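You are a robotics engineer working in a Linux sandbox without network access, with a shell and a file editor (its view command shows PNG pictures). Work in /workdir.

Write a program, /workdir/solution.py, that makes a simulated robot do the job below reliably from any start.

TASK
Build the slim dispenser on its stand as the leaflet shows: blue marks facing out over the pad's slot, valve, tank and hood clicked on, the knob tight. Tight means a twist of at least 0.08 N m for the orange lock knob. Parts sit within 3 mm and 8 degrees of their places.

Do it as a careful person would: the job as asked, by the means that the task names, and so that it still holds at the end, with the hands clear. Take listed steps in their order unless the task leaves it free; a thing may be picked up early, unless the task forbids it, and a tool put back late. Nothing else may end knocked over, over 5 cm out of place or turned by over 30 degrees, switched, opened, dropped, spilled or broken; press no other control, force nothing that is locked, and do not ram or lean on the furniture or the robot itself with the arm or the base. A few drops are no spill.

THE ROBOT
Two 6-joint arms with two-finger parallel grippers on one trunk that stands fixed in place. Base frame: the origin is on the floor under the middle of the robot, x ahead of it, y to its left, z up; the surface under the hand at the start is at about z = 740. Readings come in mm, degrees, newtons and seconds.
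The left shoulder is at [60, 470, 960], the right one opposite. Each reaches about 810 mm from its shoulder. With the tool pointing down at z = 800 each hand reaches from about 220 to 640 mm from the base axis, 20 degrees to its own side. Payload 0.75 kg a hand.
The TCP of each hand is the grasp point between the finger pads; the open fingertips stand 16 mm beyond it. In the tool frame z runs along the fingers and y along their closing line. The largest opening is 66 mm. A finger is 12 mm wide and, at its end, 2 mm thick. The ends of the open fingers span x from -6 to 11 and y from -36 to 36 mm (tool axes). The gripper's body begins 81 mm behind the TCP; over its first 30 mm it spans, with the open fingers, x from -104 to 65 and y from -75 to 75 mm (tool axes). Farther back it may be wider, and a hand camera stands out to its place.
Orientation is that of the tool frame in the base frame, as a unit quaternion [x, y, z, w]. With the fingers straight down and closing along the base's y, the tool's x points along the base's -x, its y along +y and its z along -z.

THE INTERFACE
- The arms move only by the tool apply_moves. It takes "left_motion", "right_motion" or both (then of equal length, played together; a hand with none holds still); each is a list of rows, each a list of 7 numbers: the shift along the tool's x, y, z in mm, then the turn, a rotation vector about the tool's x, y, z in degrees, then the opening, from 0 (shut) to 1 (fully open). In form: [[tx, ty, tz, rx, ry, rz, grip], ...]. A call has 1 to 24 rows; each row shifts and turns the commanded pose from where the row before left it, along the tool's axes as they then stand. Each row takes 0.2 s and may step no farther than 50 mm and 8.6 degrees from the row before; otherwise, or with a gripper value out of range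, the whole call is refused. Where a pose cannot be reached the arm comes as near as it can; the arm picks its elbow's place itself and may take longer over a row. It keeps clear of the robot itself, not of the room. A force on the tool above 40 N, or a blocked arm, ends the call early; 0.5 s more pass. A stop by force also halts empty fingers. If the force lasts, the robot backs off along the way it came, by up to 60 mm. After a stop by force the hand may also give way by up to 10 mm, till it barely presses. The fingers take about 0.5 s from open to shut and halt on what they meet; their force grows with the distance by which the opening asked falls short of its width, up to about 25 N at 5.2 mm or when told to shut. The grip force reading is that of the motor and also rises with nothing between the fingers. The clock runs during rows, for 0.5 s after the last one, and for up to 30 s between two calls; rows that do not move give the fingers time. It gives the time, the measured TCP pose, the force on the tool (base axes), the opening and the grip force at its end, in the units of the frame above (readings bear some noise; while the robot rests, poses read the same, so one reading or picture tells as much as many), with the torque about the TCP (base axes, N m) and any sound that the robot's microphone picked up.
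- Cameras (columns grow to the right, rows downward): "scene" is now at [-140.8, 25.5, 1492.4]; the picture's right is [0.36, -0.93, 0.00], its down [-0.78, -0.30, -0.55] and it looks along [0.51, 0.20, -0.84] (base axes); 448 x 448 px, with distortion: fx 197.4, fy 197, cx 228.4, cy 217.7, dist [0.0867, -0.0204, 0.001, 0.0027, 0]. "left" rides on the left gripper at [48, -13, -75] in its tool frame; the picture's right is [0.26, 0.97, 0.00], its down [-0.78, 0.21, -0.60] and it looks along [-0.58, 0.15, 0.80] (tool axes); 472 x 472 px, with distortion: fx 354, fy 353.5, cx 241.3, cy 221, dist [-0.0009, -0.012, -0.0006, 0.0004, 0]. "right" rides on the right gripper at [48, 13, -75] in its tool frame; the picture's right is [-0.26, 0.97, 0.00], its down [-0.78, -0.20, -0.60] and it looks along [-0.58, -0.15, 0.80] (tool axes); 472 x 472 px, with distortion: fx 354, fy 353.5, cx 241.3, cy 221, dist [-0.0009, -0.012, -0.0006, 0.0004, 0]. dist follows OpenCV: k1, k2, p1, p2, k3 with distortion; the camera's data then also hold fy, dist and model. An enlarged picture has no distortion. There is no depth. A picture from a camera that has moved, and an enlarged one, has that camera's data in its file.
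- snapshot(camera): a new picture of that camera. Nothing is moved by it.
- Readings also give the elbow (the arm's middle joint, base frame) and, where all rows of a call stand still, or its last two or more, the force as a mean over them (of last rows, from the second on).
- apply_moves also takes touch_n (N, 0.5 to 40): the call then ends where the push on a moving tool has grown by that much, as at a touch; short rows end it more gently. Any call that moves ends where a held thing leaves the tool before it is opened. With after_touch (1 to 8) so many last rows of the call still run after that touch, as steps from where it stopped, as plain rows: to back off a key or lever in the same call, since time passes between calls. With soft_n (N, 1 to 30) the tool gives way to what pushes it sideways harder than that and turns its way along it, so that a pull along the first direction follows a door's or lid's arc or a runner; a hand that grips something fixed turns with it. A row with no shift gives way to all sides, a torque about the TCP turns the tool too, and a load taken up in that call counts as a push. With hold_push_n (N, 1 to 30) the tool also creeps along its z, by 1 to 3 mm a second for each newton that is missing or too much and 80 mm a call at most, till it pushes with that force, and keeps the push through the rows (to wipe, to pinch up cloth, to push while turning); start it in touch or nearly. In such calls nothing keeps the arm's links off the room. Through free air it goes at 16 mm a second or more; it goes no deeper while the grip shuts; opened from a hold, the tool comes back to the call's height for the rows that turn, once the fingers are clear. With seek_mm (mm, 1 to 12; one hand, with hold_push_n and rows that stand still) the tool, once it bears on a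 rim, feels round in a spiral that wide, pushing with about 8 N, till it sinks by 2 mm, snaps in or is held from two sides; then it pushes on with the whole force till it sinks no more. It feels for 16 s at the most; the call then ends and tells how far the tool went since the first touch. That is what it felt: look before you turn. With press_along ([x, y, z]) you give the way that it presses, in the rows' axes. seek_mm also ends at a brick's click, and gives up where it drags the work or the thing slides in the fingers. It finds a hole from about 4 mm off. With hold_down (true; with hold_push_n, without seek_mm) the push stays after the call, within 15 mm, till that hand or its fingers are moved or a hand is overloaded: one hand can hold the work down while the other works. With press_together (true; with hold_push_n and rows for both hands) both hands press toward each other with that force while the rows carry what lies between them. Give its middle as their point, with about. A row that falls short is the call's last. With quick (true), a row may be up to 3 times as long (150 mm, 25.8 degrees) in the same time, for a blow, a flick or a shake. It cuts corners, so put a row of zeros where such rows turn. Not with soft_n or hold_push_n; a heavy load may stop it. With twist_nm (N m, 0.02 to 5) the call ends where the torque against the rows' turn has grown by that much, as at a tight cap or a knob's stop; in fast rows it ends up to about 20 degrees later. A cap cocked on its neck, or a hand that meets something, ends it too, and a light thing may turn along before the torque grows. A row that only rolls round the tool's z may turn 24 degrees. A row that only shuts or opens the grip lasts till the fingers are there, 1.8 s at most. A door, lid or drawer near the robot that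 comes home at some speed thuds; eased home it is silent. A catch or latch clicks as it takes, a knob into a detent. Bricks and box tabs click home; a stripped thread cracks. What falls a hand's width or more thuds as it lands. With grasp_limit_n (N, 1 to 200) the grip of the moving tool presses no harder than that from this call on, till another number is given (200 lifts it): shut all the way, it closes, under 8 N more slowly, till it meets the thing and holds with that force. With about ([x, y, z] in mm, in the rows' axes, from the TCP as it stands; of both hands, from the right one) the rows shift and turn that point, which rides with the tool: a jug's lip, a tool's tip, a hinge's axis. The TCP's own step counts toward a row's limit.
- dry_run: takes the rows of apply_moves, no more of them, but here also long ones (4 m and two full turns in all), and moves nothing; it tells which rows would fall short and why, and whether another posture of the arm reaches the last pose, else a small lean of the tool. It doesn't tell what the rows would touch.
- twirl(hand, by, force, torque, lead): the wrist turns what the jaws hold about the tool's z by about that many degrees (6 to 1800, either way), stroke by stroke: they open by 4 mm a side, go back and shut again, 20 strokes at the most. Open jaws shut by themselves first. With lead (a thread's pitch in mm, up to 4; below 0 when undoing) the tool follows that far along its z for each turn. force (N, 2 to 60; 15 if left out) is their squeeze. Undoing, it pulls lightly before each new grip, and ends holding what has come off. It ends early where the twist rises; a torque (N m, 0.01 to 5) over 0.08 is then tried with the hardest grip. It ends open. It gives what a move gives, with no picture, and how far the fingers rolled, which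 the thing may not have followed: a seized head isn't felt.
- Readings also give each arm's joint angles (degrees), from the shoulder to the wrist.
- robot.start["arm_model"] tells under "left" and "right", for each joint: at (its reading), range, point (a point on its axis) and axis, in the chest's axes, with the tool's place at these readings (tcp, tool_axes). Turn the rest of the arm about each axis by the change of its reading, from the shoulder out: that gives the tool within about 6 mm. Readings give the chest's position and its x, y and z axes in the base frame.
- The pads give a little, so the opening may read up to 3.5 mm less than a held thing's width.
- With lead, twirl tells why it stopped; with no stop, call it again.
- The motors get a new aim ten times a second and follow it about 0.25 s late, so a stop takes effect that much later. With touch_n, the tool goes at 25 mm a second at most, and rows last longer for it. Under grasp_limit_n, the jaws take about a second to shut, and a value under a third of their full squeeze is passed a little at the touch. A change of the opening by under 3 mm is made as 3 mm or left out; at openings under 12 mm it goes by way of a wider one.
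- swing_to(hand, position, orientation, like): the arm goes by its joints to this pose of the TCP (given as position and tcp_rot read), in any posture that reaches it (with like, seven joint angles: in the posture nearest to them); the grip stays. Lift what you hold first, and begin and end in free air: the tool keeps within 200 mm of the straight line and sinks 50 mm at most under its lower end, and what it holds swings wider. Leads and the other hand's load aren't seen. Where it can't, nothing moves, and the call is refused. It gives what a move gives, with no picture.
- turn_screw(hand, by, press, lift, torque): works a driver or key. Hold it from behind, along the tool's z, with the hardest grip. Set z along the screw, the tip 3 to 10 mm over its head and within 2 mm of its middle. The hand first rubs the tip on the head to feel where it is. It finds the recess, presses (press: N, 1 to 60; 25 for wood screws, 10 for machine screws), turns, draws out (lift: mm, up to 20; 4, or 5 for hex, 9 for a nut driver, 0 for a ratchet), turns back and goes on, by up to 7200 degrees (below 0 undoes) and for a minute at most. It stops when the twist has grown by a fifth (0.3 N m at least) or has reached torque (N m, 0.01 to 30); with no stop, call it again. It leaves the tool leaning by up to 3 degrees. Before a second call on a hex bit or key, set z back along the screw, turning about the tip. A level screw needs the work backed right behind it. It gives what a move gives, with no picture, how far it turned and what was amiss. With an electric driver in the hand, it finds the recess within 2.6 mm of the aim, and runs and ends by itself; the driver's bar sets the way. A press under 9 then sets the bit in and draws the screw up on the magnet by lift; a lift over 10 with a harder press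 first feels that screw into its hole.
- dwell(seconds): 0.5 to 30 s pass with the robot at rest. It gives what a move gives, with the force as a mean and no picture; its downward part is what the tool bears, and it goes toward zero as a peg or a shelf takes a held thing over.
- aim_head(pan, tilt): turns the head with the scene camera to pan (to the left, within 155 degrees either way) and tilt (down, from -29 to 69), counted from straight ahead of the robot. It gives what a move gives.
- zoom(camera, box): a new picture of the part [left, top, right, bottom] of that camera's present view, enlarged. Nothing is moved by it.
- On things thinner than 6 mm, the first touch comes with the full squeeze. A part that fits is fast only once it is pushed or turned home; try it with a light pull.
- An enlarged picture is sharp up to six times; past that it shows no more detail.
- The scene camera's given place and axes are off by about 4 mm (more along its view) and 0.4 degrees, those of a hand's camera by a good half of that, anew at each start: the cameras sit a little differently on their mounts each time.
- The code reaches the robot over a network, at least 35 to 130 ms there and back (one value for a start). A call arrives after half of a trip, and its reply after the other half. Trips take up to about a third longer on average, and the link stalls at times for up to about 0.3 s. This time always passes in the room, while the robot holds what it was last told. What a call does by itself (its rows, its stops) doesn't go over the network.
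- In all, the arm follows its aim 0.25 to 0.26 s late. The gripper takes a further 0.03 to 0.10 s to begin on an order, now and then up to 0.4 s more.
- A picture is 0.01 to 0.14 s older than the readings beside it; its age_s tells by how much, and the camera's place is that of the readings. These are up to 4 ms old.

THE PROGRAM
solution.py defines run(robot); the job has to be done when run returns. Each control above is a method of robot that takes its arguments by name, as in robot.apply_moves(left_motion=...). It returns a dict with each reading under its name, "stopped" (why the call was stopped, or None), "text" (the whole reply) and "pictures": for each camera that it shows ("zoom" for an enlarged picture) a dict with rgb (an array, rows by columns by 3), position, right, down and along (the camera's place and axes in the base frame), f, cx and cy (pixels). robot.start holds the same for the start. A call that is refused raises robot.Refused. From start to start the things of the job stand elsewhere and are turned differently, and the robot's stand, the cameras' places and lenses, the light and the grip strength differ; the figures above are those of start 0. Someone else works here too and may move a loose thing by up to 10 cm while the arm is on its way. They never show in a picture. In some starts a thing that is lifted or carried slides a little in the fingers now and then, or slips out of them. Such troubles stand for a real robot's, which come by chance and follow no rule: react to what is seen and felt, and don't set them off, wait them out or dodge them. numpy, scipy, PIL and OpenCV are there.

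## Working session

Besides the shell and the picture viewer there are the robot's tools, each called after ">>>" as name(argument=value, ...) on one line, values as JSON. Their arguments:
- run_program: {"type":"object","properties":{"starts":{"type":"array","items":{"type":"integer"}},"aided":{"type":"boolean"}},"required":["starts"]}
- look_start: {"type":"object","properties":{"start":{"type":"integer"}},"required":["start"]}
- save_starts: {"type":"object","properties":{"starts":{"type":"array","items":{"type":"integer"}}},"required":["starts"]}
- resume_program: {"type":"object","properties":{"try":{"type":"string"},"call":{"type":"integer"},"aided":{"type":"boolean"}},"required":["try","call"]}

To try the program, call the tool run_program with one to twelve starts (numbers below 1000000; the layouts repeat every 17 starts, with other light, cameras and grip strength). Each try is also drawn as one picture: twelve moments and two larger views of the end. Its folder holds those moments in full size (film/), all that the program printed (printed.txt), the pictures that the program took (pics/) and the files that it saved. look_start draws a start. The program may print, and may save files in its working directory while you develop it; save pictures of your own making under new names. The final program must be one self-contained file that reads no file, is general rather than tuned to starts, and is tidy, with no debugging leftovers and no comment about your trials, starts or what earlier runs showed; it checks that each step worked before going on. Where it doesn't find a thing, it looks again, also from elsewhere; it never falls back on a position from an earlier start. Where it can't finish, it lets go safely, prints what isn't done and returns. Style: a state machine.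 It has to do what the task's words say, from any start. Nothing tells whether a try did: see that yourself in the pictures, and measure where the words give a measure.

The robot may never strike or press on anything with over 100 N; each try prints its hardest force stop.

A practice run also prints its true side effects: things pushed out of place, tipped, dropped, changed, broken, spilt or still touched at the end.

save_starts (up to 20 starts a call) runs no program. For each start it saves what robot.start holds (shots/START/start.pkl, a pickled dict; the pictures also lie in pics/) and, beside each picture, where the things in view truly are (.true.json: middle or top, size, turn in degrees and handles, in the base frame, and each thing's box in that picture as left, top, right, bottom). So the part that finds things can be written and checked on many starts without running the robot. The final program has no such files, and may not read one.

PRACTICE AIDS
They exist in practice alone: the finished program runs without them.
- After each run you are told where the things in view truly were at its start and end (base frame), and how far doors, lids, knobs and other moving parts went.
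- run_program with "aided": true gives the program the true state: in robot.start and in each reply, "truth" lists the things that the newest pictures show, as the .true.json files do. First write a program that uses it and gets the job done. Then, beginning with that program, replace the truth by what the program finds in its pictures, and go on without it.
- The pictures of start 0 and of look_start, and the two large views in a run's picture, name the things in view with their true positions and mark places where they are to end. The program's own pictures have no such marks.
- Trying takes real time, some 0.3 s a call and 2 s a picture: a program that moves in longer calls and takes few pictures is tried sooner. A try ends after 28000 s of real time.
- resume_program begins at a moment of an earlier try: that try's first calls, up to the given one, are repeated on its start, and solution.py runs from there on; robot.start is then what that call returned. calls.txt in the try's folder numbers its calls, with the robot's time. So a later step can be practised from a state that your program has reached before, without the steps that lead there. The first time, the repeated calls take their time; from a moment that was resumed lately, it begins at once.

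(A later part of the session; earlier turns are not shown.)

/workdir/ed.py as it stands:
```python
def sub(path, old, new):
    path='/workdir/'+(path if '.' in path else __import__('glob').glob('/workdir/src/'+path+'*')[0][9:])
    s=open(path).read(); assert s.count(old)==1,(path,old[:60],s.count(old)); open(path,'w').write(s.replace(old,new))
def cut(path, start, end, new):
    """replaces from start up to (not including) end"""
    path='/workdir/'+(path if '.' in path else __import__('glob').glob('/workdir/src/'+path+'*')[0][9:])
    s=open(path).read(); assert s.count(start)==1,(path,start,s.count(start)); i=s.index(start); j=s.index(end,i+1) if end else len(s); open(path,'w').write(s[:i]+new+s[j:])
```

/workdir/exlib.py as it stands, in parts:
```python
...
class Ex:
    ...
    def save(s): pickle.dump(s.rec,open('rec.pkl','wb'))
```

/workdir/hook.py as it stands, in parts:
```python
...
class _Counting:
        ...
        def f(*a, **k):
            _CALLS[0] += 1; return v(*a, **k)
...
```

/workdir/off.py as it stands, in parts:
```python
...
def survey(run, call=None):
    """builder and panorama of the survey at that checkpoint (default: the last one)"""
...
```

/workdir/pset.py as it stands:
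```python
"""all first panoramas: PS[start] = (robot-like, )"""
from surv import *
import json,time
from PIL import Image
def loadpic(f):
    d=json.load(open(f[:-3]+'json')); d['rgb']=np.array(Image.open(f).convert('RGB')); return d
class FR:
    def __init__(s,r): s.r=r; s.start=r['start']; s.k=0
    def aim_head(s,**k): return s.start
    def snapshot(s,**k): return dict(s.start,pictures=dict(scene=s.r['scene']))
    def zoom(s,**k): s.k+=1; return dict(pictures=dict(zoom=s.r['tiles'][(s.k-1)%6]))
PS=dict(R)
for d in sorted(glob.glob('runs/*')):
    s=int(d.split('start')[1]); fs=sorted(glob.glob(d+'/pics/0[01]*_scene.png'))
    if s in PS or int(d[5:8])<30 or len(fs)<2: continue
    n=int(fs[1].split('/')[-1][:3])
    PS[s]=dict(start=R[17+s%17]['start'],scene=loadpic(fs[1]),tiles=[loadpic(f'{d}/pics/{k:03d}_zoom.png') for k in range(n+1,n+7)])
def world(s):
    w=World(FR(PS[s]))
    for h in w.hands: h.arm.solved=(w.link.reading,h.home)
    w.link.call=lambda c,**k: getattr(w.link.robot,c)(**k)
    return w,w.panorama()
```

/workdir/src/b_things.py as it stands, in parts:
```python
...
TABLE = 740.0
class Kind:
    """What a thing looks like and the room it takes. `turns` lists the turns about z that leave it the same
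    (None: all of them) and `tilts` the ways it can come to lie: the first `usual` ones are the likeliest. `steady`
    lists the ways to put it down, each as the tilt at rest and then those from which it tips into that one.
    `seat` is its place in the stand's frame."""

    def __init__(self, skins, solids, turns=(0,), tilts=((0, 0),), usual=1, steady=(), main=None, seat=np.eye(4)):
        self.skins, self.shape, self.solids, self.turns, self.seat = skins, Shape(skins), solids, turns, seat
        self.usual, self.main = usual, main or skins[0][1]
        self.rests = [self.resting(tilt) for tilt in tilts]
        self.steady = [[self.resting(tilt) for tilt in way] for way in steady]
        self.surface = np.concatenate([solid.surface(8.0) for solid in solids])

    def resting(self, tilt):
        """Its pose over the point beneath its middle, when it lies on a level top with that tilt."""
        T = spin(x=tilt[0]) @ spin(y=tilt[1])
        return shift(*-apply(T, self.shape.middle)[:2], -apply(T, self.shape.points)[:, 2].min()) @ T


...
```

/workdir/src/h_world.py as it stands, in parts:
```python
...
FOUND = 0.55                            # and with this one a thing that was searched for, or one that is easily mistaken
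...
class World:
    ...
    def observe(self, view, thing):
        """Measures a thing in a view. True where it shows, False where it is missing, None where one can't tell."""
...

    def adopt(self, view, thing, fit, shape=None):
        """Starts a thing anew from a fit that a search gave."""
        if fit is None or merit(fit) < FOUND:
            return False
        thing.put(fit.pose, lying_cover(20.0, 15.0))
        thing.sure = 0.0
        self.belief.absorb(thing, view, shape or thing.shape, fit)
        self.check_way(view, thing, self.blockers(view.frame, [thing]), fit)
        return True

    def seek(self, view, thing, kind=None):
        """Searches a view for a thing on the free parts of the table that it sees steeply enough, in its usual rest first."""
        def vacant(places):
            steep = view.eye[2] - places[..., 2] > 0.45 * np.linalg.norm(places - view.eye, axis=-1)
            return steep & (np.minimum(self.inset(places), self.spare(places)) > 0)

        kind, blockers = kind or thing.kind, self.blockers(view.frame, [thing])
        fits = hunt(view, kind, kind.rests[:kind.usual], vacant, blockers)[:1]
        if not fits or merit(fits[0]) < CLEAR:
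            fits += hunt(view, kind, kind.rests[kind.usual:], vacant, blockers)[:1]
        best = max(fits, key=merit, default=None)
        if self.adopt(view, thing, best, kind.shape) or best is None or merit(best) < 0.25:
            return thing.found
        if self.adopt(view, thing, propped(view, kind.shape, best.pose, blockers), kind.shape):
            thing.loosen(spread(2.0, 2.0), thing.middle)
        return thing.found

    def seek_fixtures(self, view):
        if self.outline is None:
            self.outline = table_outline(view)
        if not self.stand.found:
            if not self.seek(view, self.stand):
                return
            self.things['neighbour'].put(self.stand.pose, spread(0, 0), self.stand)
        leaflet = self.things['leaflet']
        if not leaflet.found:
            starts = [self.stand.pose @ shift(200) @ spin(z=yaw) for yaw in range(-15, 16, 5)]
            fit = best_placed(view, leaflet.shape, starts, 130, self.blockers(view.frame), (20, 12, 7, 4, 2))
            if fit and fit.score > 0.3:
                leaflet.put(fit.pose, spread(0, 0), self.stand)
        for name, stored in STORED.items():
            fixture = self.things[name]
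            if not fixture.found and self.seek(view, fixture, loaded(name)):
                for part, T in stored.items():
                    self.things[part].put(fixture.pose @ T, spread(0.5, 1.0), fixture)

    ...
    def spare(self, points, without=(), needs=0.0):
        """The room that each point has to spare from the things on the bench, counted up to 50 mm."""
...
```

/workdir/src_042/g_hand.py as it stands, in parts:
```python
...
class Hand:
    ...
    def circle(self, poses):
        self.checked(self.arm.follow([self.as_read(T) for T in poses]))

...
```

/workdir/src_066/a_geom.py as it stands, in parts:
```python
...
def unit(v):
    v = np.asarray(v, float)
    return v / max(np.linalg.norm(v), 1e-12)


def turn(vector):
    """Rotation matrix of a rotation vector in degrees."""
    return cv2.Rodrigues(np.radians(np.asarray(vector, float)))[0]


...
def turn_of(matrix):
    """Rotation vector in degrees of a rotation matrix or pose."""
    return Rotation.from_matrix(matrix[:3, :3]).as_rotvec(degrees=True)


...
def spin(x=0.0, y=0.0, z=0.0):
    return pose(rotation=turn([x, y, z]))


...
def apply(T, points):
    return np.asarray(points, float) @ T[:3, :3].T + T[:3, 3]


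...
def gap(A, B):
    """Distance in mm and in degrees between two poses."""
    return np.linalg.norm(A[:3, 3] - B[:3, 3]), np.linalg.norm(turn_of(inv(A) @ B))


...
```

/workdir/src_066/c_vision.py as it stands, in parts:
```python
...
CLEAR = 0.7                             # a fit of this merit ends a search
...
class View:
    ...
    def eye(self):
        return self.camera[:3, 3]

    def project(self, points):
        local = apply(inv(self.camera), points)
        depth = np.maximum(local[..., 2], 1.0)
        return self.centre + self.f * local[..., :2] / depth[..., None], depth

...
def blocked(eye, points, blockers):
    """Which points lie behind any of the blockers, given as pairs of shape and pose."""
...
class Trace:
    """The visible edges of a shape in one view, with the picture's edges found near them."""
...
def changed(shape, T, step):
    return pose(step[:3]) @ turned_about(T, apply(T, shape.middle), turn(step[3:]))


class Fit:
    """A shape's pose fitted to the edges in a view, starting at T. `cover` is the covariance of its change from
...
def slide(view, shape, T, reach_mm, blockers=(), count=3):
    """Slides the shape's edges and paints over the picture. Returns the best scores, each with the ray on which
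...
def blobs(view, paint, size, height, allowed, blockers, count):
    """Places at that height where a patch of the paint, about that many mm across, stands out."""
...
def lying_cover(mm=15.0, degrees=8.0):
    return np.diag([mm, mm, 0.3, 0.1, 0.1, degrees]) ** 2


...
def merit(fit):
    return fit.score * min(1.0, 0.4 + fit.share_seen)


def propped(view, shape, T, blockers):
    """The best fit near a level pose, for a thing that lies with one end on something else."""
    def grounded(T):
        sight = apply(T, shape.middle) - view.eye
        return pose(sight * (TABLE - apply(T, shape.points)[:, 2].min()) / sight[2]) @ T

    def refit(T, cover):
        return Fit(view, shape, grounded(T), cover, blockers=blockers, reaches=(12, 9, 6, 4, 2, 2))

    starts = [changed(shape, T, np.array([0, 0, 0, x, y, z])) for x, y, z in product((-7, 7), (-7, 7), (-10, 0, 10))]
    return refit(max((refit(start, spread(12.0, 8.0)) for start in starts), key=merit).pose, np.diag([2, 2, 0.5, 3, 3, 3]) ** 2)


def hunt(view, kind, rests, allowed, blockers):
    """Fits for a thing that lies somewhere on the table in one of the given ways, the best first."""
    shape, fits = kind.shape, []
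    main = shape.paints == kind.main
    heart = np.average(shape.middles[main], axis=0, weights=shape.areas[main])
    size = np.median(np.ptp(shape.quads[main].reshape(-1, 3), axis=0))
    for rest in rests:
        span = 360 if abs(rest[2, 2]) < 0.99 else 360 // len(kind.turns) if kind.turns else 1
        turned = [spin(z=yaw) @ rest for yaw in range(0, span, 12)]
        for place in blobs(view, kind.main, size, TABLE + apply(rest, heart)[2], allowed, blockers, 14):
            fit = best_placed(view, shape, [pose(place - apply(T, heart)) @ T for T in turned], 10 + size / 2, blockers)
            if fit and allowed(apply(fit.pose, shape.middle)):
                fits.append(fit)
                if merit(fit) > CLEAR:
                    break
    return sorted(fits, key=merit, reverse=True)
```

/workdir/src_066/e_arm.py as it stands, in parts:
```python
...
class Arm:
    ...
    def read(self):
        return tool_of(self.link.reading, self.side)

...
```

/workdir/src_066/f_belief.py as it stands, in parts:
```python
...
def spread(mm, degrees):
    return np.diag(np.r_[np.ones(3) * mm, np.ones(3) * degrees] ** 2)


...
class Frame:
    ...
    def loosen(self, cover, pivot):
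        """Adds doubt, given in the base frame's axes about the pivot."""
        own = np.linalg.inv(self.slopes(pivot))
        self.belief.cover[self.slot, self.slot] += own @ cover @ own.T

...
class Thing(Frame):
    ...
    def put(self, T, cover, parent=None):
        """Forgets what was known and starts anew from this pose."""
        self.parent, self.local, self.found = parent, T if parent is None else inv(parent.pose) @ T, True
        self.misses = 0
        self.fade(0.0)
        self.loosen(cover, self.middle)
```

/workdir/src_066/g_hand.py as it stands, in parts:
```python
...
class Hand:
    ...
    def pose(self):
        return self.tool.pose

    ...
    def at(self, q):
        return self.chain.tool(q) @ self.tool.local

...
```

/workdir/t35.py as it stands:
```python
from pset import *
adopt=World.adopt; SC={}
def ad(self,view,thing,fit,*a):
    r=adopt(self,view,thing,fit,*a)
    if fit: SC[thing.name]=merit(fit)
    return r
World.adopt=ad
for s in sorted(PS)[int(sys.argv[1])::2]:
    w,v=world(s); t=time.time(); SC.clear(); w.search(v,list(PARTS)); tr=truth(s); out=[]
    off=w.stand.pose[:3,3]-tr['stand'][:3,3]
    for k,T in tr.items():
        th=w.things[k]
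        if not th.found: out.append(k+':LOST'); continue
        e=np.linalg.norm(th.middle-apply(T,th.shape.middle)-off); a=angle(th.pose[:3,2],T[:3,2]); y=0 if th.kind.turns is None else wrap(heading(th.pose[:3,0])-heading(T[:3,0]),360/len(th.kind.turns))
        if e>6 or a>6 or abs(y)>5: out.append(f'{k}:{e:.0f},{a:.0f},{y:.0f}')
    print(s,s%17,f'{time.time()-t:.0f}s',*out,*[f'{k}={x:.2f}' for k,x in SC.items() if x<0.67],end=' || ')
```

View /tmp/a.png

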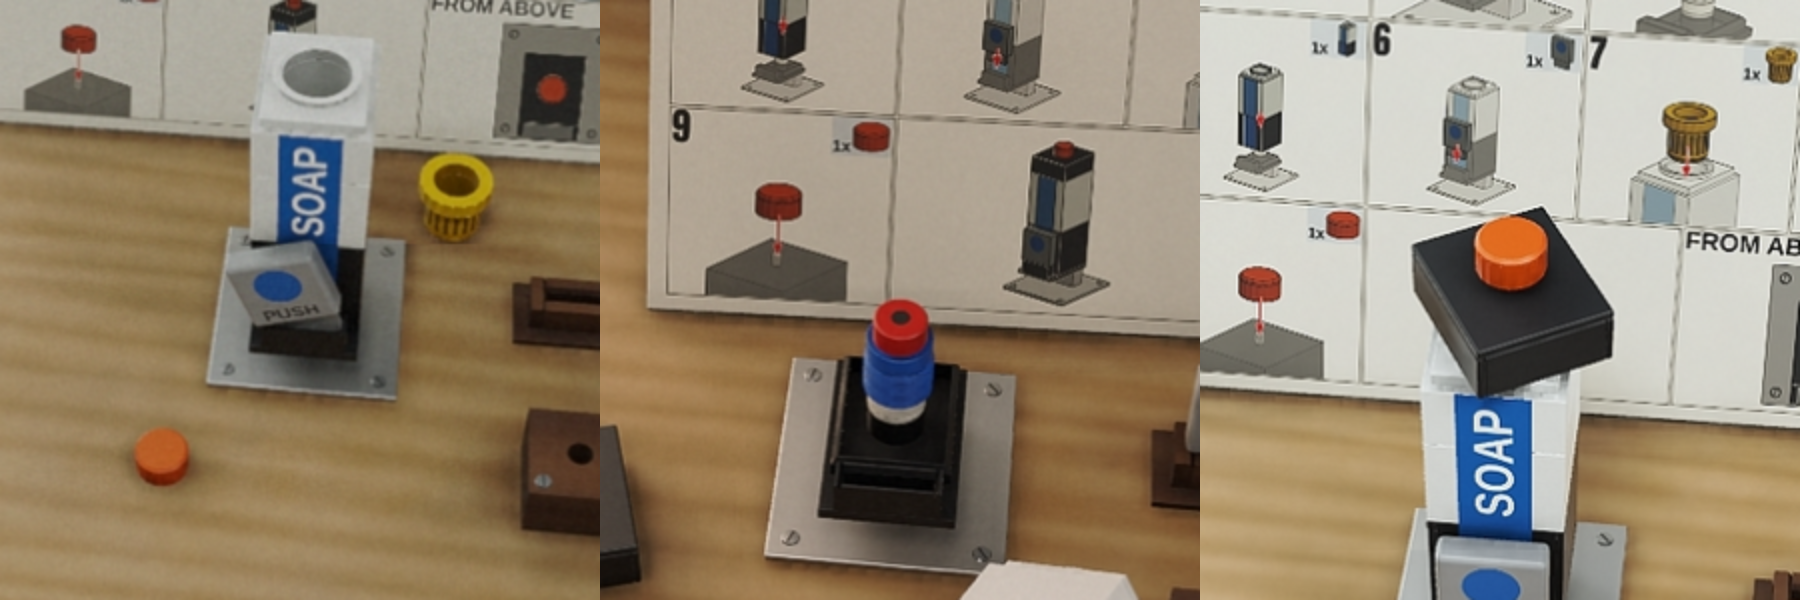

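```bash
cd /workdir; cat ed.py; cp -r src src_068; cat > e1.py <<'EOF'
from ed import *
cut('c', 'def propped(', 'def hunt(', '''def tumbled(view, kind, place):
    """Rough poses for a thing that lies at about that place, turned anyhow. The turn is narrowed down step by step."""
    def best(poses, reach_mm):
        trials = []
        for T in poses:
            sight = apply(T, shape.middle) - view.eye
            trials += [(score, pose(ray * np.linalg.norm(sight) - sight) @ T) for score, ray in slide(view, shape, T, reach_mm, (), 1)]
        chosen = []
        for _, T in sorted(trials, key=lambda trial: -trial[0]):
            if len(chosen) < 6 and all(gap(T, other)[1] > degrees for other in chosen):
                chosen.append(T)
        return chosen

    shape, degrees = kind.shape, 30
    rolls = range(0, 360 // len(kind.turns) if kind.turns else 1, degrees)
    turns = [spin(z=137.5 * i) @ spin(y=np.degrees(np.arccos((i + 0.5) / 24 - 1))) @ spin(z=roll) for i in range(48) for roll in rolls]
    poses = best([pose(place - apply(T, kind.heart)) @ T for T in turns], 10 + kind.size / 2)
    for degrees in (12, 6, 3):
        poses = best([changed(shape, T, np.r_[0, 0, 0, step]) for T in poses for step in product((-degrees, 0, degrees), repeat=3)], 10)
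    return poses


''')
sub('c', '''    main = shape.paints == kind.main
    heart = np.average(shape.middles[main], axis=0, weights=shape.areas[main])
    size = np.median(np.ptp(shape.quads[main].reshape(-1, 3), axis=0))
''', '')
sub('c', "shape, fits = kind.shape, []\n", "shape, heart, size, fits = kind.shape, kind.heart, kind.size, []\n")
sub('b', '''        self.usual, self.main = usual, main or skins[0][1]
''', '''        self.usual, self.main = usual, main or skins[0][1]
        faces = self.shape.paints == self.main
        self.heart = np.average(self.shape.middles[faces], axis=0, weights=self.shape.areas[faces])
        self.size = np.median(np.ptp(self.shape.quads[faces].reshape(-1, 3), axis=0))
''')
sub('b', '''    `seat` is its place in the stand's frame."""''', '''    `seat` is its place in the stand's frame. `heart` and `size` tell where and how large the patch of its main paint is."""''')
sub('h', '''        best = max(fits, key=merit, default=None)
        if self.adopt(view, thing, best, kind.shape) or best is None or merit(best) < 0.25:
            return thing.found
        if self.adopt(view, thing, propped(view, kind.shape, best.pose, blockers), kind.shape):
            thing.loosen(spread(2.0, 2.0), thing.middle)
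        return thing.found
''', '''        return self.adopt(view, thing, max(fits, key=merit, default=None), lying_cover(20.0, 15.0), kind.shape)

    def rummage(self, view, part):
        """Searches round the last known place of a part for it, turned anyhow and also on top of other things.
        Tells whether that gave a clearly better fit than the one there was."""
        def landing(points, ray, steps, room):
            room_left = np.minimum(self.spare(points + steps[:, None, None] * ray, loose), (points + steps[:, None, None] * ray)[..., 2] - TABLE)
            return ray * steps[np.argmax(room_left.min(1) < room)]

        def settled(T):
            T = Fit(view, shape, T, spread(10.0, 6.0), reaches=(9, 6, 4, 2)).pose
            T = pose(landing(apply(T, kind.surface), unit(apply(T, shape.middle) - view.eye), np.arange(-80, 120, 2.0), -1)) @ T
            return Fit(view, shape, T, spread(2.0, 3.0), blockers=blockers, reaches=(5, 4, 2, 2))

        kind, shape, loose = part.kind, part.shape, [part, self.things['leaflet']]
        blockers, wanted = self.blockers(view.frame, [part]), part.scores[view.frame] + 0.08 if part.found else FOUND
        if wanted > CLEAR + 0.08:
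            return False
        spots = blobs(view, kind.main, kind.size, TABLE, lambda places: True, (), 60)
        places = np.array([view.eye + landing(view.eye[None], unit(spot - view.eye), np.arange(100, 1500, 5.0), shape.radius / 2)
                           for spot in spots]).reshape(-1, 3)
        places = places[(np.linalg.norm((places - part.middle)[:, :2], axis=1) < 170) & ~blocked(view.eye, places, blockers)]
        best = max((settled(T) for place in places[:6] for T in tumbled(view, kind, place)), key=merit, default=None)
        return best is not None and merit(best) > wanted and self.adopt(view, part, best, spread(8.0, 8.0))
''')
sub('h', '''    def adopt(self, view, thing, fit, shape=None):''', '''    def adopt(self, view, thing, fit, cover, shape=None):''')
sub('h', '''thing.put(fit.pose, lying_cover(20.0, 15.0))''', '''thing.put(fit.pose, cover)''')
EOF
python e1.py; grep -n "adopt\|propped" hook.py t35.py
cat > t63.py <<'EOF'
exec(open('off.py').read())
import time
log=lambda *a: None
out=[]
def draw(view,shape,T,at):
    im=cv2.resize(np.pad(view.rgb,((200,200),(200,200),(0,0)))[at[1]+50:at[1]+350,at[0]+50:at[0]+350],(600,600))
    if T is not None:
        for u,v in (Trace(view,shape,T,(),2.0).uv-at+150)*2+0.5: cv2.circle(im,(int(u),int(v)),1,(0,255,0),-1)
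    return im
for run,name in (('068_start104','pad'),('068_start111','tank'),('068_start114','hood')):
    b,view=survey(run); w=b.world; p=w.things[name]; p.found=False
    t=time.time(); r=w.rummage(view,p)
    print(run,r,p.middle,turn_of(p.pose),w.observe(view,p),p.scores[view.frame],time.time()-t)
    out.append(draw(view,p.shape,p.pose,view.project(p.middle)[0].astype(int)))
_Image.fromarray(np.hstack(out)).save('/tmp/a.png')
EOF
python t63.py
```

```text
def sub(path, old, new):
    path='/workdir/'+(path if '.' in path else __import__('glob').glob('/workdir/src/'+path+'*')[0][9:])
    s=open(path).read(); assert s.count(old)==1,(path,old[:60],s.count(old)); open(path,'w').write(s.replace(old,new))
def cut(path, start, end, new):
    """replaces from start up to (not including) end"""
    path='/workdir/'+(path if '.' in path else __import__('glob').glob('/workdir/src/'+path+'*')[0][9:])
    s=open(path).read(); assert s.count(start)==1,(path,start,s.count(start)); i=s.index(start); j=s.index(end,i+1) if end else len(s); open(path,'w').write(s[:i]+new+s[j:])
hook.py:46:_adopt = World.adopt
hook.py:49:    r = _adopt(self, view, thing, fit, *a); log('      seek', thing.name, r, fit and (round(merit(fit), 2), apply(fit.pose, thing.shape.middle), fit.pose[:3, 2])); return r
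hook.py:50:World.adopt = _ad
t35.py:2:adopt=World.adopt; SC={}
t35.py:4:    r=adopt(self,view,thing,fit,*a)
t35.py:7:World.adopt=ad
068_start104 True [422.7  70.6 796.4] [ 14.1 -17.2 -91.3] True 0.7254804379699399 2.444953441619873
068_start111 True [310.8  -4.  779.2] [62.7 65.3 22.3] True 0.7605454020001299 24.91648530960083
068_start114 True [429.6  74.2 960.3] [ -62.8  -29.8 -155.9] True 0.6209784393550032 5.263891935348511
```

View /tmp/a.png

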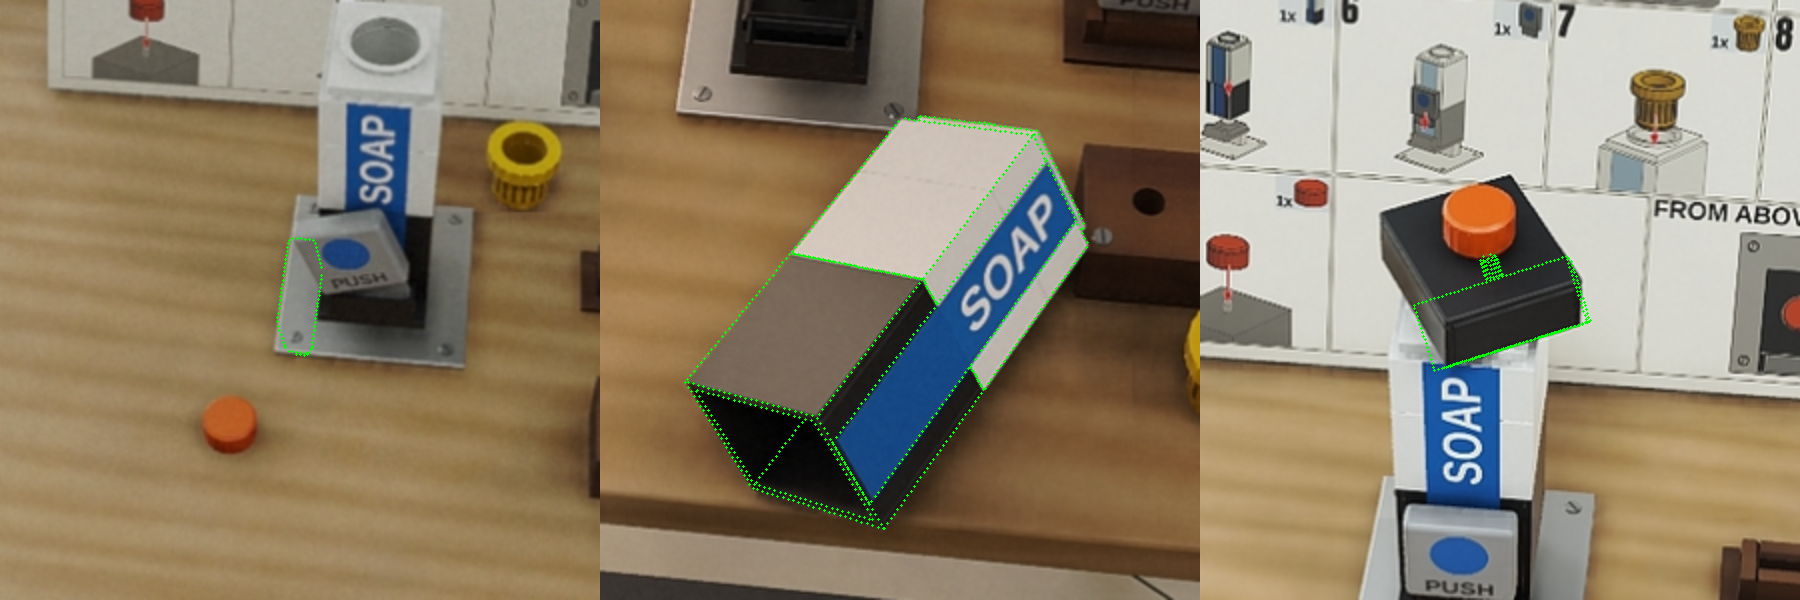

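```bash
cd /workdir; cat > e1.py <<'EOF'
from ed import *
sub('c', 'def tumbled(', '''def breadth(view, shape, T):
    """How large a shape shows, as the side in mm of a square of that area. Narrow outlines often fit by chance."""
    uv, depth = view.project(apply(T, shape.points))
    return np.sqrt(cv2.contourArea(cv2.convexHull(uv.astype(np.float32)))) * depth.mean() / view.f


def tumbled(''')
sub('c', '''            trials += [(score, pose(ray * np.linalg.norm(sight) - sight) @ T) for score, ray in slide(view, shape, T, reach_mm, (), 1)]
''', '''            trials += [(score * breadth(view, shape, T) ** 0.7, pose(ray * np.linalg.norm(sight) - sight) @ T)
                       for score, ray in slide(view, shape, T, reach_mm, (), 1)]
''')
sub('h', '''        best = max((settled(T) for place in places[:6] for T in tumbled(view, kind, place)), key=merit, default=None)
''', '''        fits = [settled(T) for place in places[:6] for T in tumbled(view, kind, place)]
        print(places[:6].round()); [print(round(merit(f),2), round(f.edges,2), round(f.paint,2), round(f.share_seen,2), round(breadth(view,shape,f.pose)), apply(f.pose,shape.middle), turn_of(f.pose)) for f in sorted(fits,key=merit)[::-1][:10]]
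        best = max(fits, key=lambda fit: merit(fit) * breadth(view, shape, fit.pose) ** 0.7, default=None)
''')
EOF
python e1.py; python t63.py
```

```text
[[417.  68. 792.]]
0.45 0.5 0.8 1.0 52 [423.5  47.2 837.5] [  44.6 -130.6  110.5]
0.45 0.49 0.84 1.0 52 [424.   47.5 835.3] [  45.4 -130.6  113.4]
0.44 0.47 0.82 1.0 53 [421.4  46.1 837.3] [ -68.9 -103.2  -91.3]
0.43 0.5 0.83 1.0 51 [417.8  49.  837.8] [ -54.1  122.7 -112.5]
0.41 0.46 0.84 1.0 53 [421.4  46.1 837.2] [ -68.9 -101.5  -90.4]
0.38 0.43 0.83 1.0 53 [422.1  46.2 835.9] [ -66.8 -100.6  -89.6]
068_start104 False [437.4  37.8 807.9] [ 0.5 -0.2 -1. ] True 0.659515258407677 3.5161309242248535
[[356. -13. 780.]
 [511. -85. 842.]
 [475.  34. 884.]
 [385.  73. 816.]
 [422.   5. 836.]]
0.76 0.76 0.9 1.0 119 [310.9  -4.  779.2] [62.7 65.3 22.3]
0.76 0.76 0.9 1.0 119 [310.9  -4.  779.2] [62.7 65.3 22.3]
0.76 0.76 0.9 1.0 119 [310.9  -4.  779.2] [62.7 65.3 22.3]
0.76 0.76 0.9 1.0 119 [310.9  -4.  779.2] [62.7 65.3 22.3]
0.76 0.76 0.9 1.0 119 [310.8  -4.  779.2] [62.7 65.3 22.3]
0.76 0.76 0.9 1.0 119 [310.9  -4.  779.1] [62.7 65.3 22.3]
0.57 0.57 0.9 1.0 106 [447.6  29.7 861. ] [49.6 51.4 78.6]
0.53 0.53 0.94 1.0 85 [374.7  42.5 854. ] [ -6.5 143.1  20. ]
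0.52 0.52 0.94 1.0 85 [375.   42.5 853.6] [ -6.4 143.1  19.9]
0.52 0.52 0.94 1.0 85 [375.1  42.5 853.5] [ -6.5 143.1  19.9]
068_start111 True [310.8  -4.  779.2] [62.7 65.3 22.3] True 0.7576483725764516 24.36549735069275
[[400.  67. 813.]
 [436.  80. 952.]]
0.57 0.57 0.87 1.0 63 [396.3  84.7 829.2] [ -4.7 142.8   3.7]
0.57 0.57 0.89 1.0 63 [397.4  85.1 828.7] [ -3.4 141.7   3.8]
0.57 0.57 0.86 1.0 63 [395.1  84.7 829.9] [-169.4   -4.7  -53. ]
0.56 0.56 0.88 1.0 63 [394.1  84.7 829.6] [-171.3   -4.6  -46.7]
0.55 0.55 0.87 1.0 63 [394.8  84.7 828.6] [-171.2   -5.   -47.5]
0.54 0.54 0.88 1.0 63 [395.6  84.8 829.6] [ -3.7 144.2   3.2]
0.49 0.51 0.8 1.0 62 [424.9  80.3 973.4] [171.6  43.8  -4.6]
0.49 0.5 0.81 1.0 62 [424.4  79.3 974.4] [171.3  42.5  -4.5]
0.49 0.5 0.81 1.0 62 [425.5  80.  973.2] [171.5  42.3  -4.3]
0.45 0.45 0.82 1.0 63 [426.2  79.6 974.6] [  45.6 -172.7    0.3]
068_start114 True [395.5  84.6 830.3] [ -4.7 142.6   3.7] True 0.5713024252597468 4.042537450790405
```

View /tmp/a.png

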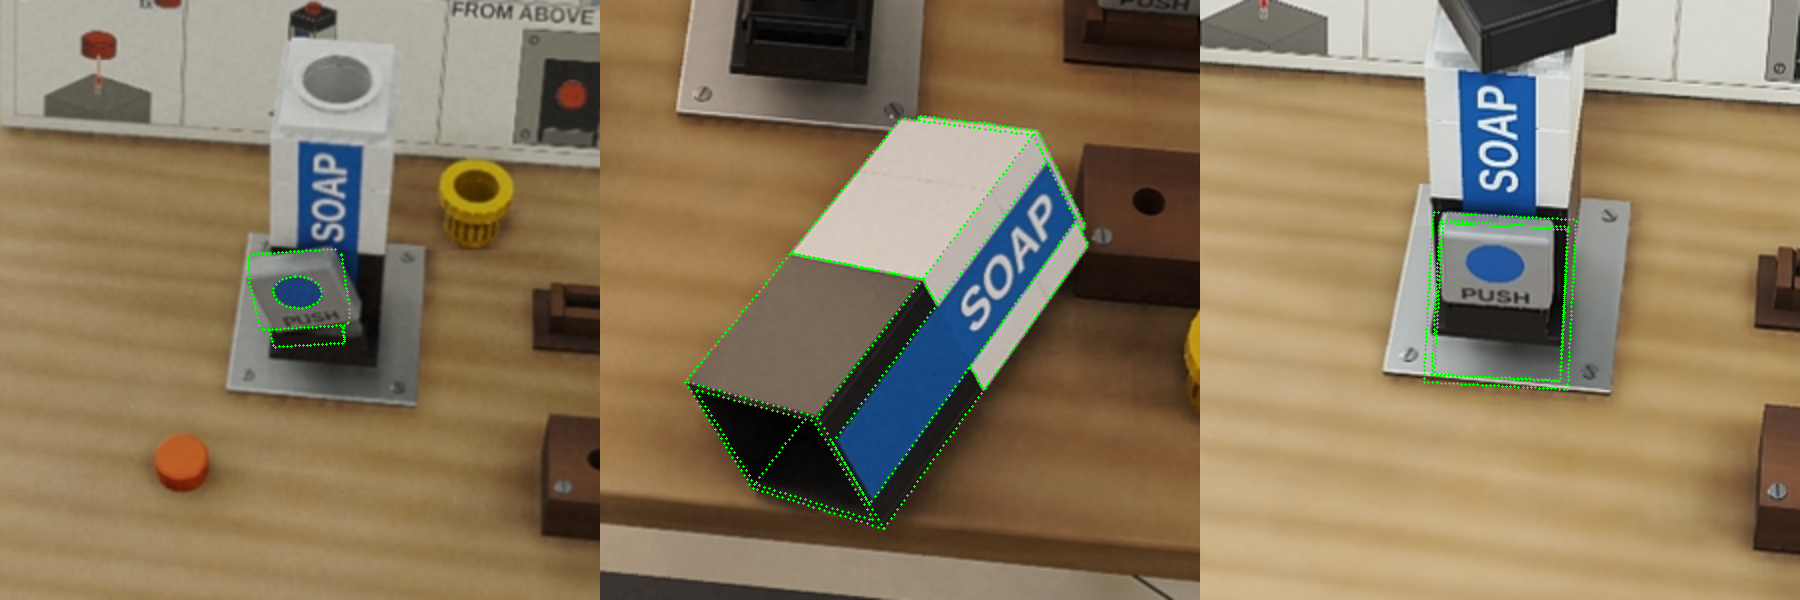

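```bash
cd /workdir; cat > t64.py <<'EOF'
exec(open('t63.py').read().split('for run,name')[0])
for run,name in (('068_start104','pad'),('068_start114','hood')):
    b,view=survey(run); w=b.world; p=w.things[name]; p.found=False
    t=time.time(); S=w.stand.pose@p.kind.seat; bl=w.blockers(view.frame,[p]); shape=p.shape
    fits=[]
    for step in product((-24,-8,8,24),repeat=3):
        T=changed(shape,S,np.r_[0,0,8,step]); sight=apply(T,shape.middle)-view.eye
        for sc,ray in slide(view,shape,T,25,bl,1):
            fits.append(Fit(view,shape,pose(ray*np.linalg.norm(sight)-sight)@T,spread(8.,10.),blockers=bl,reaches=(9,6,4,3,2,2)))
    fits.sort(key=merit,reverse=True)
    for f in fits[:8]: print(round(merit(f),2), round(f.edges,2), round(f.paint,2), round(f.share_seen,2), round(breadth(view,shape,f.pose)), apply(f.pose,shape.middle), turn_of(f.pose))
    print(time.time()-t)
    out.append(draw(view,p.shape,fits[0].pose,view.project(p.middle)[0].astype(int)))
_Image.fromarray(np.hstack(out)).save('/tmp/a.png')
EOF
python t64.py; for r in 055 056 057 058 059 060 061 062 063 064 065 066; do echo -n "$r: n=$(ls -d runs/${r}_* 2>/dev/null| wc -l) "; cat runs/${r}_*/printed.txt 2>/dev/null | grep -o "the [a-z]* [a-z ]*slip[a-z ]*\|the [a-z]* [a-z ]*fell[a-z ]*" | sort | uniq -c | tr '\n' ';'; echo; done; grep -n "Setback" src/g_hand.py src/e_arm.py
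```

```text
0.91 0.91 1.0 0.84 46 [435.9  44.2 815.1] [-20.4  -0.1  -1.2]
0.9 0.9 1.0 0.85 46 [436.3  44.3 814.4] [-20.2   0.4  -0.8]
0.89 0.89 1.0 0.86 46 [435.   44.3 816.2] [-19.9  -0.   -1. ]
0.89 0.89 1.0 0.84 46 [435.6  44.3 815.5] [-20.2   0.1  -0.2]
0.89 0.89 1.0 0.86 46 [436.1  44.4 814.8] [-19.9   0.3   0.3]
0.89 0.89 1.0 0.84 46 [435.5  44.4 815.7] [-19.5  -0.2  -0.1]
0.87 0.87 1.0 0.85 46 [435.7  44.5 815.2] [-19.2   0.1  -0. ]
0.72 0.72 0.94 0.83 41 [439.2  47.  817.9] [-13.8 -12.9   3.3]
1.4542770385742188
0.93 0.93 0.98 0.72 62 [474.1  87.7 938.6] [ 1.  -0.4 30.7]
0.92 0.92 0.98 0.73 62 [473.8  87.7 938.8] [ 1.1 -0.3 30.7]
0.92 0.92 0.98 0.72 62 [474.1  87.7 938.5] [ 1.1 -0.4 30.7]
0.92 0.92 0.98 0.73 62 [473.8  87.7 938.8] [ 1.  -0.4 30.6]
0.79 0.79 0.98 0.7 60 [472.7  87.2 939. ] [-0.3  4.5 28.9]
0.66 0.66 0.88 0.71 60 [462.3  87.  947.8] [-9.4  2.1 28.4]
0.65 0.65 0.9 0.75 61 [464.3  87.4 946.6] [-9.4 -2.9 30.3]
0.59 0.59 0.97 0.72 54 [475.9  92.1 945.8] [-3.2 21.  22. ]
1.5860307216644287
055: n=1 
056: n=1 
057: n=1 
058: n=12       1 the knob slipped out ;      1 the nozzle slipped out ;      1 the strainer slipped out;      1 the tank slipped out ;
059: n=1 
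060: n=1 
061: n=1 
062: n=1 
063: n=1 
064: n=12       3 the tank slipped ;
065: n=12       1 the hood slipped;      1 the knob slipped;      1 the nozzle slipped ;      1 the pump slipped ;      3 the strainer slipped ;      1 the tank slipped ;
066: n=12       1 the hood slipped ;      1 the pad slipped ;      2 the tank slipped ;
src/g_hand.py:105:            raise Setback('a pose lies out of reach')
src/g_hand.py:118:            raise Setback('the %s slipped' % self.held.name)
src/g_hand.py:120:            raise Setback('the %s arm was stopped: %s' % (self.side, trouble))
src/e_arm.py:7:class Setback(Exception):
```

View /tmp/a.png

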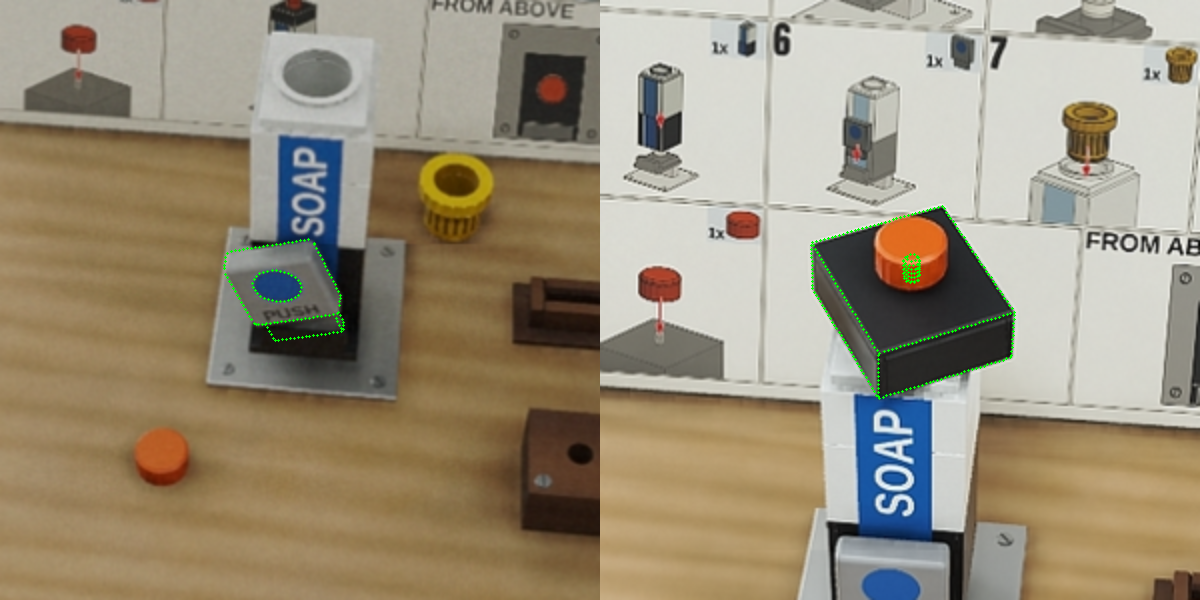

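```bash
cd /workdir; cat > e1.py <<'EOF'
from ed import *
cut('c', 'def tumbled(', 'def hunt(', '''def likeliest(view, shape, poses, reach_mm, count):
    """Slides each of the poses to where it suits the picture best, and gives the best ones that differ in their turn."""
    trials, chosen = [], []
    for T in poses:
        sight = apply(T, shape.middle) - view.eye
        trials += [(score * breadth(view, shape, T) ** 0.5, pose(ray * np.linalg.norm(sight) - sight) @ T)
                   for score, ray in slide(view, shape, T, reach_mm, (), 1)]
    for _, T in sorted(trials, key=lambda trial: -trial[0]):
        if len(chosen) < count and all(gap(T, other)[1] > 9 for other in chosen):
            chosen.append(T)
    return chosen


def tumbled(view, kind, place):
    """Rough poses for a thing that lies at about that place, turned anyhow."""
    rolls = range(0, 360 // len(kind.turns) if kind.turns else 1, 30)
    turns = [spin(z=137.5 * i) @ spin(y=np.degrees(np.arccos((i + 0.5) / 24 - 1))) @ spin(z=roll) for i in range(48) for roll in rolls]
    poses = likeliest(view, kind.shape, [pose(place - apply(T, kind.heart)) @ T for T in turns], 10 + kind.size / 2, 30)
    poses = [changed(kind.shape, T, np.r_[0, 0, 0, step]) for T in poses for step in product((-7, 7), repeat=3)]
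    return likeliest(view, kind.shape, poses, 12, 16)


''')
cut('h', '    def rummage(', '    def seek_fixtures(', '''    def landing(self, points, ray, steps, room, without):
        """The step along a ray at which the points first come that near to the table or to a thing."""
        moved_on = points + steps[:, None, None] * ray
        return ray * steps[np.argmax(np.minimum(self.spare(moved_on, without), moved_on[..., 2] - TABLE).min(1) < room)]

    def rummage(self, view, part):
        """Searches for a part that has fallen: askew on its seat, or turned anyhow near its last known place, also
        on top of other things. Tells whether that gave a clearly better fit than the one there was."""
        kind, shape, without = part.kind, part.shape, [part, self.things['leaflet']]
        blockers, wanted = self.blockers(view.frame, [part]), max(part.found and part.scores[view.frame], FOUND) + 0.1
        if wanted > 0.9:
            return False
        rays = [unit(spot - view.eye) for spot in blobs(view, kind.main, kind.size, TABLE, lambda places: True, (), 60)]
        places = [view.eye + self.landing(view.eye, ray, np.arange(100, 1500, 5.0), shape.radius / 2, without) for ray in rays]
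        places = [p for p in places if np.linalg.norm((p - part.middle)[:2]) < 170 and not blocked(view.eye, p[None], blockers)[0]]
        starts = [pose(self.landing(apply(T, kind.surface), unit(place - view.eye), np.arange(-80, 120, 2.0), -3, without)) @ T
                  for place in places[:5] for T in tumbled(view, kind, place)]
        askew = [changed(shape, self.stand.pose @ kind.seat, np.r_[0, 0, 8, step]) for step in product((-24, -8, 8, 24), repeat=3)]
        starts += likeliest(view, shape, askew, 25, 24)[:SEATS]
        fits = [Fit(view, shape, T, spread(6.0, 10.0), blockers=blockers, reaches=(9, 6, 4, 3, 2, 2)) for T in starts]
        print(np.round(places[:5]).tolist()); [print(round(merit(f),2), round(f.edges,2), round(f.paint,2), round(f.share_seen,2), round(breadth(view,shape,f.pose)), apply(f.pose,shape.middle), turn_of(f.pose)) for f in sorted(fits,key=merit)[::-1][:5]]
        best = max((fit for fit in fits if merit(fit) > wanted), key=lambda fit: merit(fit) * breadth(view, shape, fit.pose) ** 0.5, default=None)
        return self.adopt(view, part, best, spread(8.0, 8.0))

''')
EOF
python e1.py; sed -i 's/^out=\[\]/out=[]; SEATS=int(sys.argv[1]) if sys.argv[1:] else 99/' t63.py; python t63.py 0; python t63.py 99
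```

```text
[[417.0, 68.0, 792.0]]
0.88 0.88 1.0 0.88 46 [435.1  44.3 816. ] [-19.7   0.1  -0.5]
0.75 0.75 1.0 1.0 46 [430.5  44.1 822.1] [-19.7  -0.9  -1.2]
0.61 0.61 0.92 0.97 45 [415.2  49.1 856.1] [ 100.8   20.4 -131.9]
0.58 0.61 0.88 0.83 53 [433.2  59.1 791.4] [ 77.4  12.2 138.4]
0.58 0.58 0.91 0.97 44 [412.9  49.3 858.8] [ 100.1   23.  -132. ]
068_start104 True [435.   44.3 816.1] [-19.8   0.   -0.5] True 0.8828311274028353 2.817582845687866
[[356.0, -13.0, 780.0], [511.0, -85.0, 842.0], [475.0, 34.0, 884.0], [385.0, 73.0, 816.0], [422.0, 5.0, 836.0]]
0.76 0.76 0.92 1.0 119 [310.6  -3.9 779.6] [62.7 65.3 22.2]
0.76 0.76 0.92 1.0 119 [310.6  -3.9 779.5] [62.7 65.3 22.2]
0.76 0.76 0.92 1.0 119 [310.1  -3.9 780.4] [62.7 65.3 22.2]
0.69 0.75 0.78 1.0 119 [310.5  -3.9 779.8] [ -83.    79.4 -111.9]
0.57 0.57 0.93 0.99 108 [ 545.8 -112.8  804.6] [-110.5  -27.8  -41.3]
068_start111 True [310.7  -3.9 779.5] [62.7 65.2 22.2] True 0.7603015002568763 29.69286274909973
[[400.0, 67.0, 813.0], [436.0, 80.0, 952.0]]
0.68 0.68 0.84 1.0 62 [394.6  85.6 832.8] [-55.4  11.4 168.2]
0.67 0.67 0.84 1.0 62 [393.5  85.5 834.3] [-55.6  10.7 168.4]
0.63 0.63 0.84 1.0 62 [396.   85.8 831.2] [-56.8  11.7 167.9]
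0.61 0.61 0.87 1.0 62 [392.8  84.2 835.7] [-55.5  42.7 156. ]
0.59 0.59 0.82 1.0 63 [387.6  84.2 842.3] [ -5.8 174.6   4.4]
068_start114 True [396.   85.8 831. ] [-55.2  11.4 168.3] True 0.6465892763683742 6.4190833568573
[[417.0, 68.0, 792.0]]
0.91 0.91 1.0 0.84 46 [436.   44.2 815.1] [-20.4  -0.1  -1.2]
0.9 0.9 1.0 0.85 46 [436.2  44.3 814.6] [-20.2   0.4  -0.8]
0.89 0.89 1.0 0.86 46 [435.4  44.3 815.7] [-19.9  -0.   -0.9]
0.89 0.89 1.0 0.86 46 [436.   44.4 814.9] [-19.9   0.3   0.3]
0.89 0.89 1.0 0.84 46 [435.7  44.5 815.5] [-19.5  -0.2  -0.1]
068_start104 True [436.1  44.3 814.9] [-20.3  -0.   -1. ] True 0.8915792913299394 3.8545608520507812
[[356.0, -13.0, 780.0], [511.0, -85.0, 842.0], [475.0, 34.0, 884.0], [385.0, 73.0, 816.0], [422.0, 5.0, 836.0]]
0.76 0.76 0.92 1.0 119 [310.6  -3.9 779.6] [62.7 65.3 22.2]
0.76 0.76 0.92 1.0 119 [310.6  -3.9 779.5] [62.7 65.3 22.2]
0.76 0.76 0.92 1.0 119 [310.1  -3.9 780.4] [62.7 65.3 22.2]
0.69 0.75 0.78 1.0 119 [310.5  -3.9 779.8] [ -83.    79.4 -111.9]
0.57 0.57 0.93 0.99 108 [ 545.8 -112.8  804.6] [-110.5  -27.8  -41.3]
068_start111 True [310.7  -3.9 779.5] [62.7 65.2 22.2] True 0.7603015002568763 31.296622037887573
[[400.0, 67.0, 813.0], [436.0, 80.0, 952.0]]
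0.92 0.92 0.98 0.73 62 [473.2  87.6 939.3] [ 1.1 -0.3 30.6]
0.92 0.92 0.98 0.73 62 [473.1  87.6 939.5] [ 1.1 -0.3 30.6]
0.87 0.87 0.95 0.77 61 [471.   87.5 941.8] [ 0.9  2.1 29.8]
0.83 0.83 0.96 0.72 61 [471.   87.3 941.4] [ 1.2  2.7 29.5]
0.79 0.79 0.95 0.7 61 [471.6  87.2 940.4] [-0.2  3.8 29.2]
068_start114 True [474.4  87.8 938.2] [ 1.1 -0.5 30.7] True 0.9288001750185083 5.40861177444458
```

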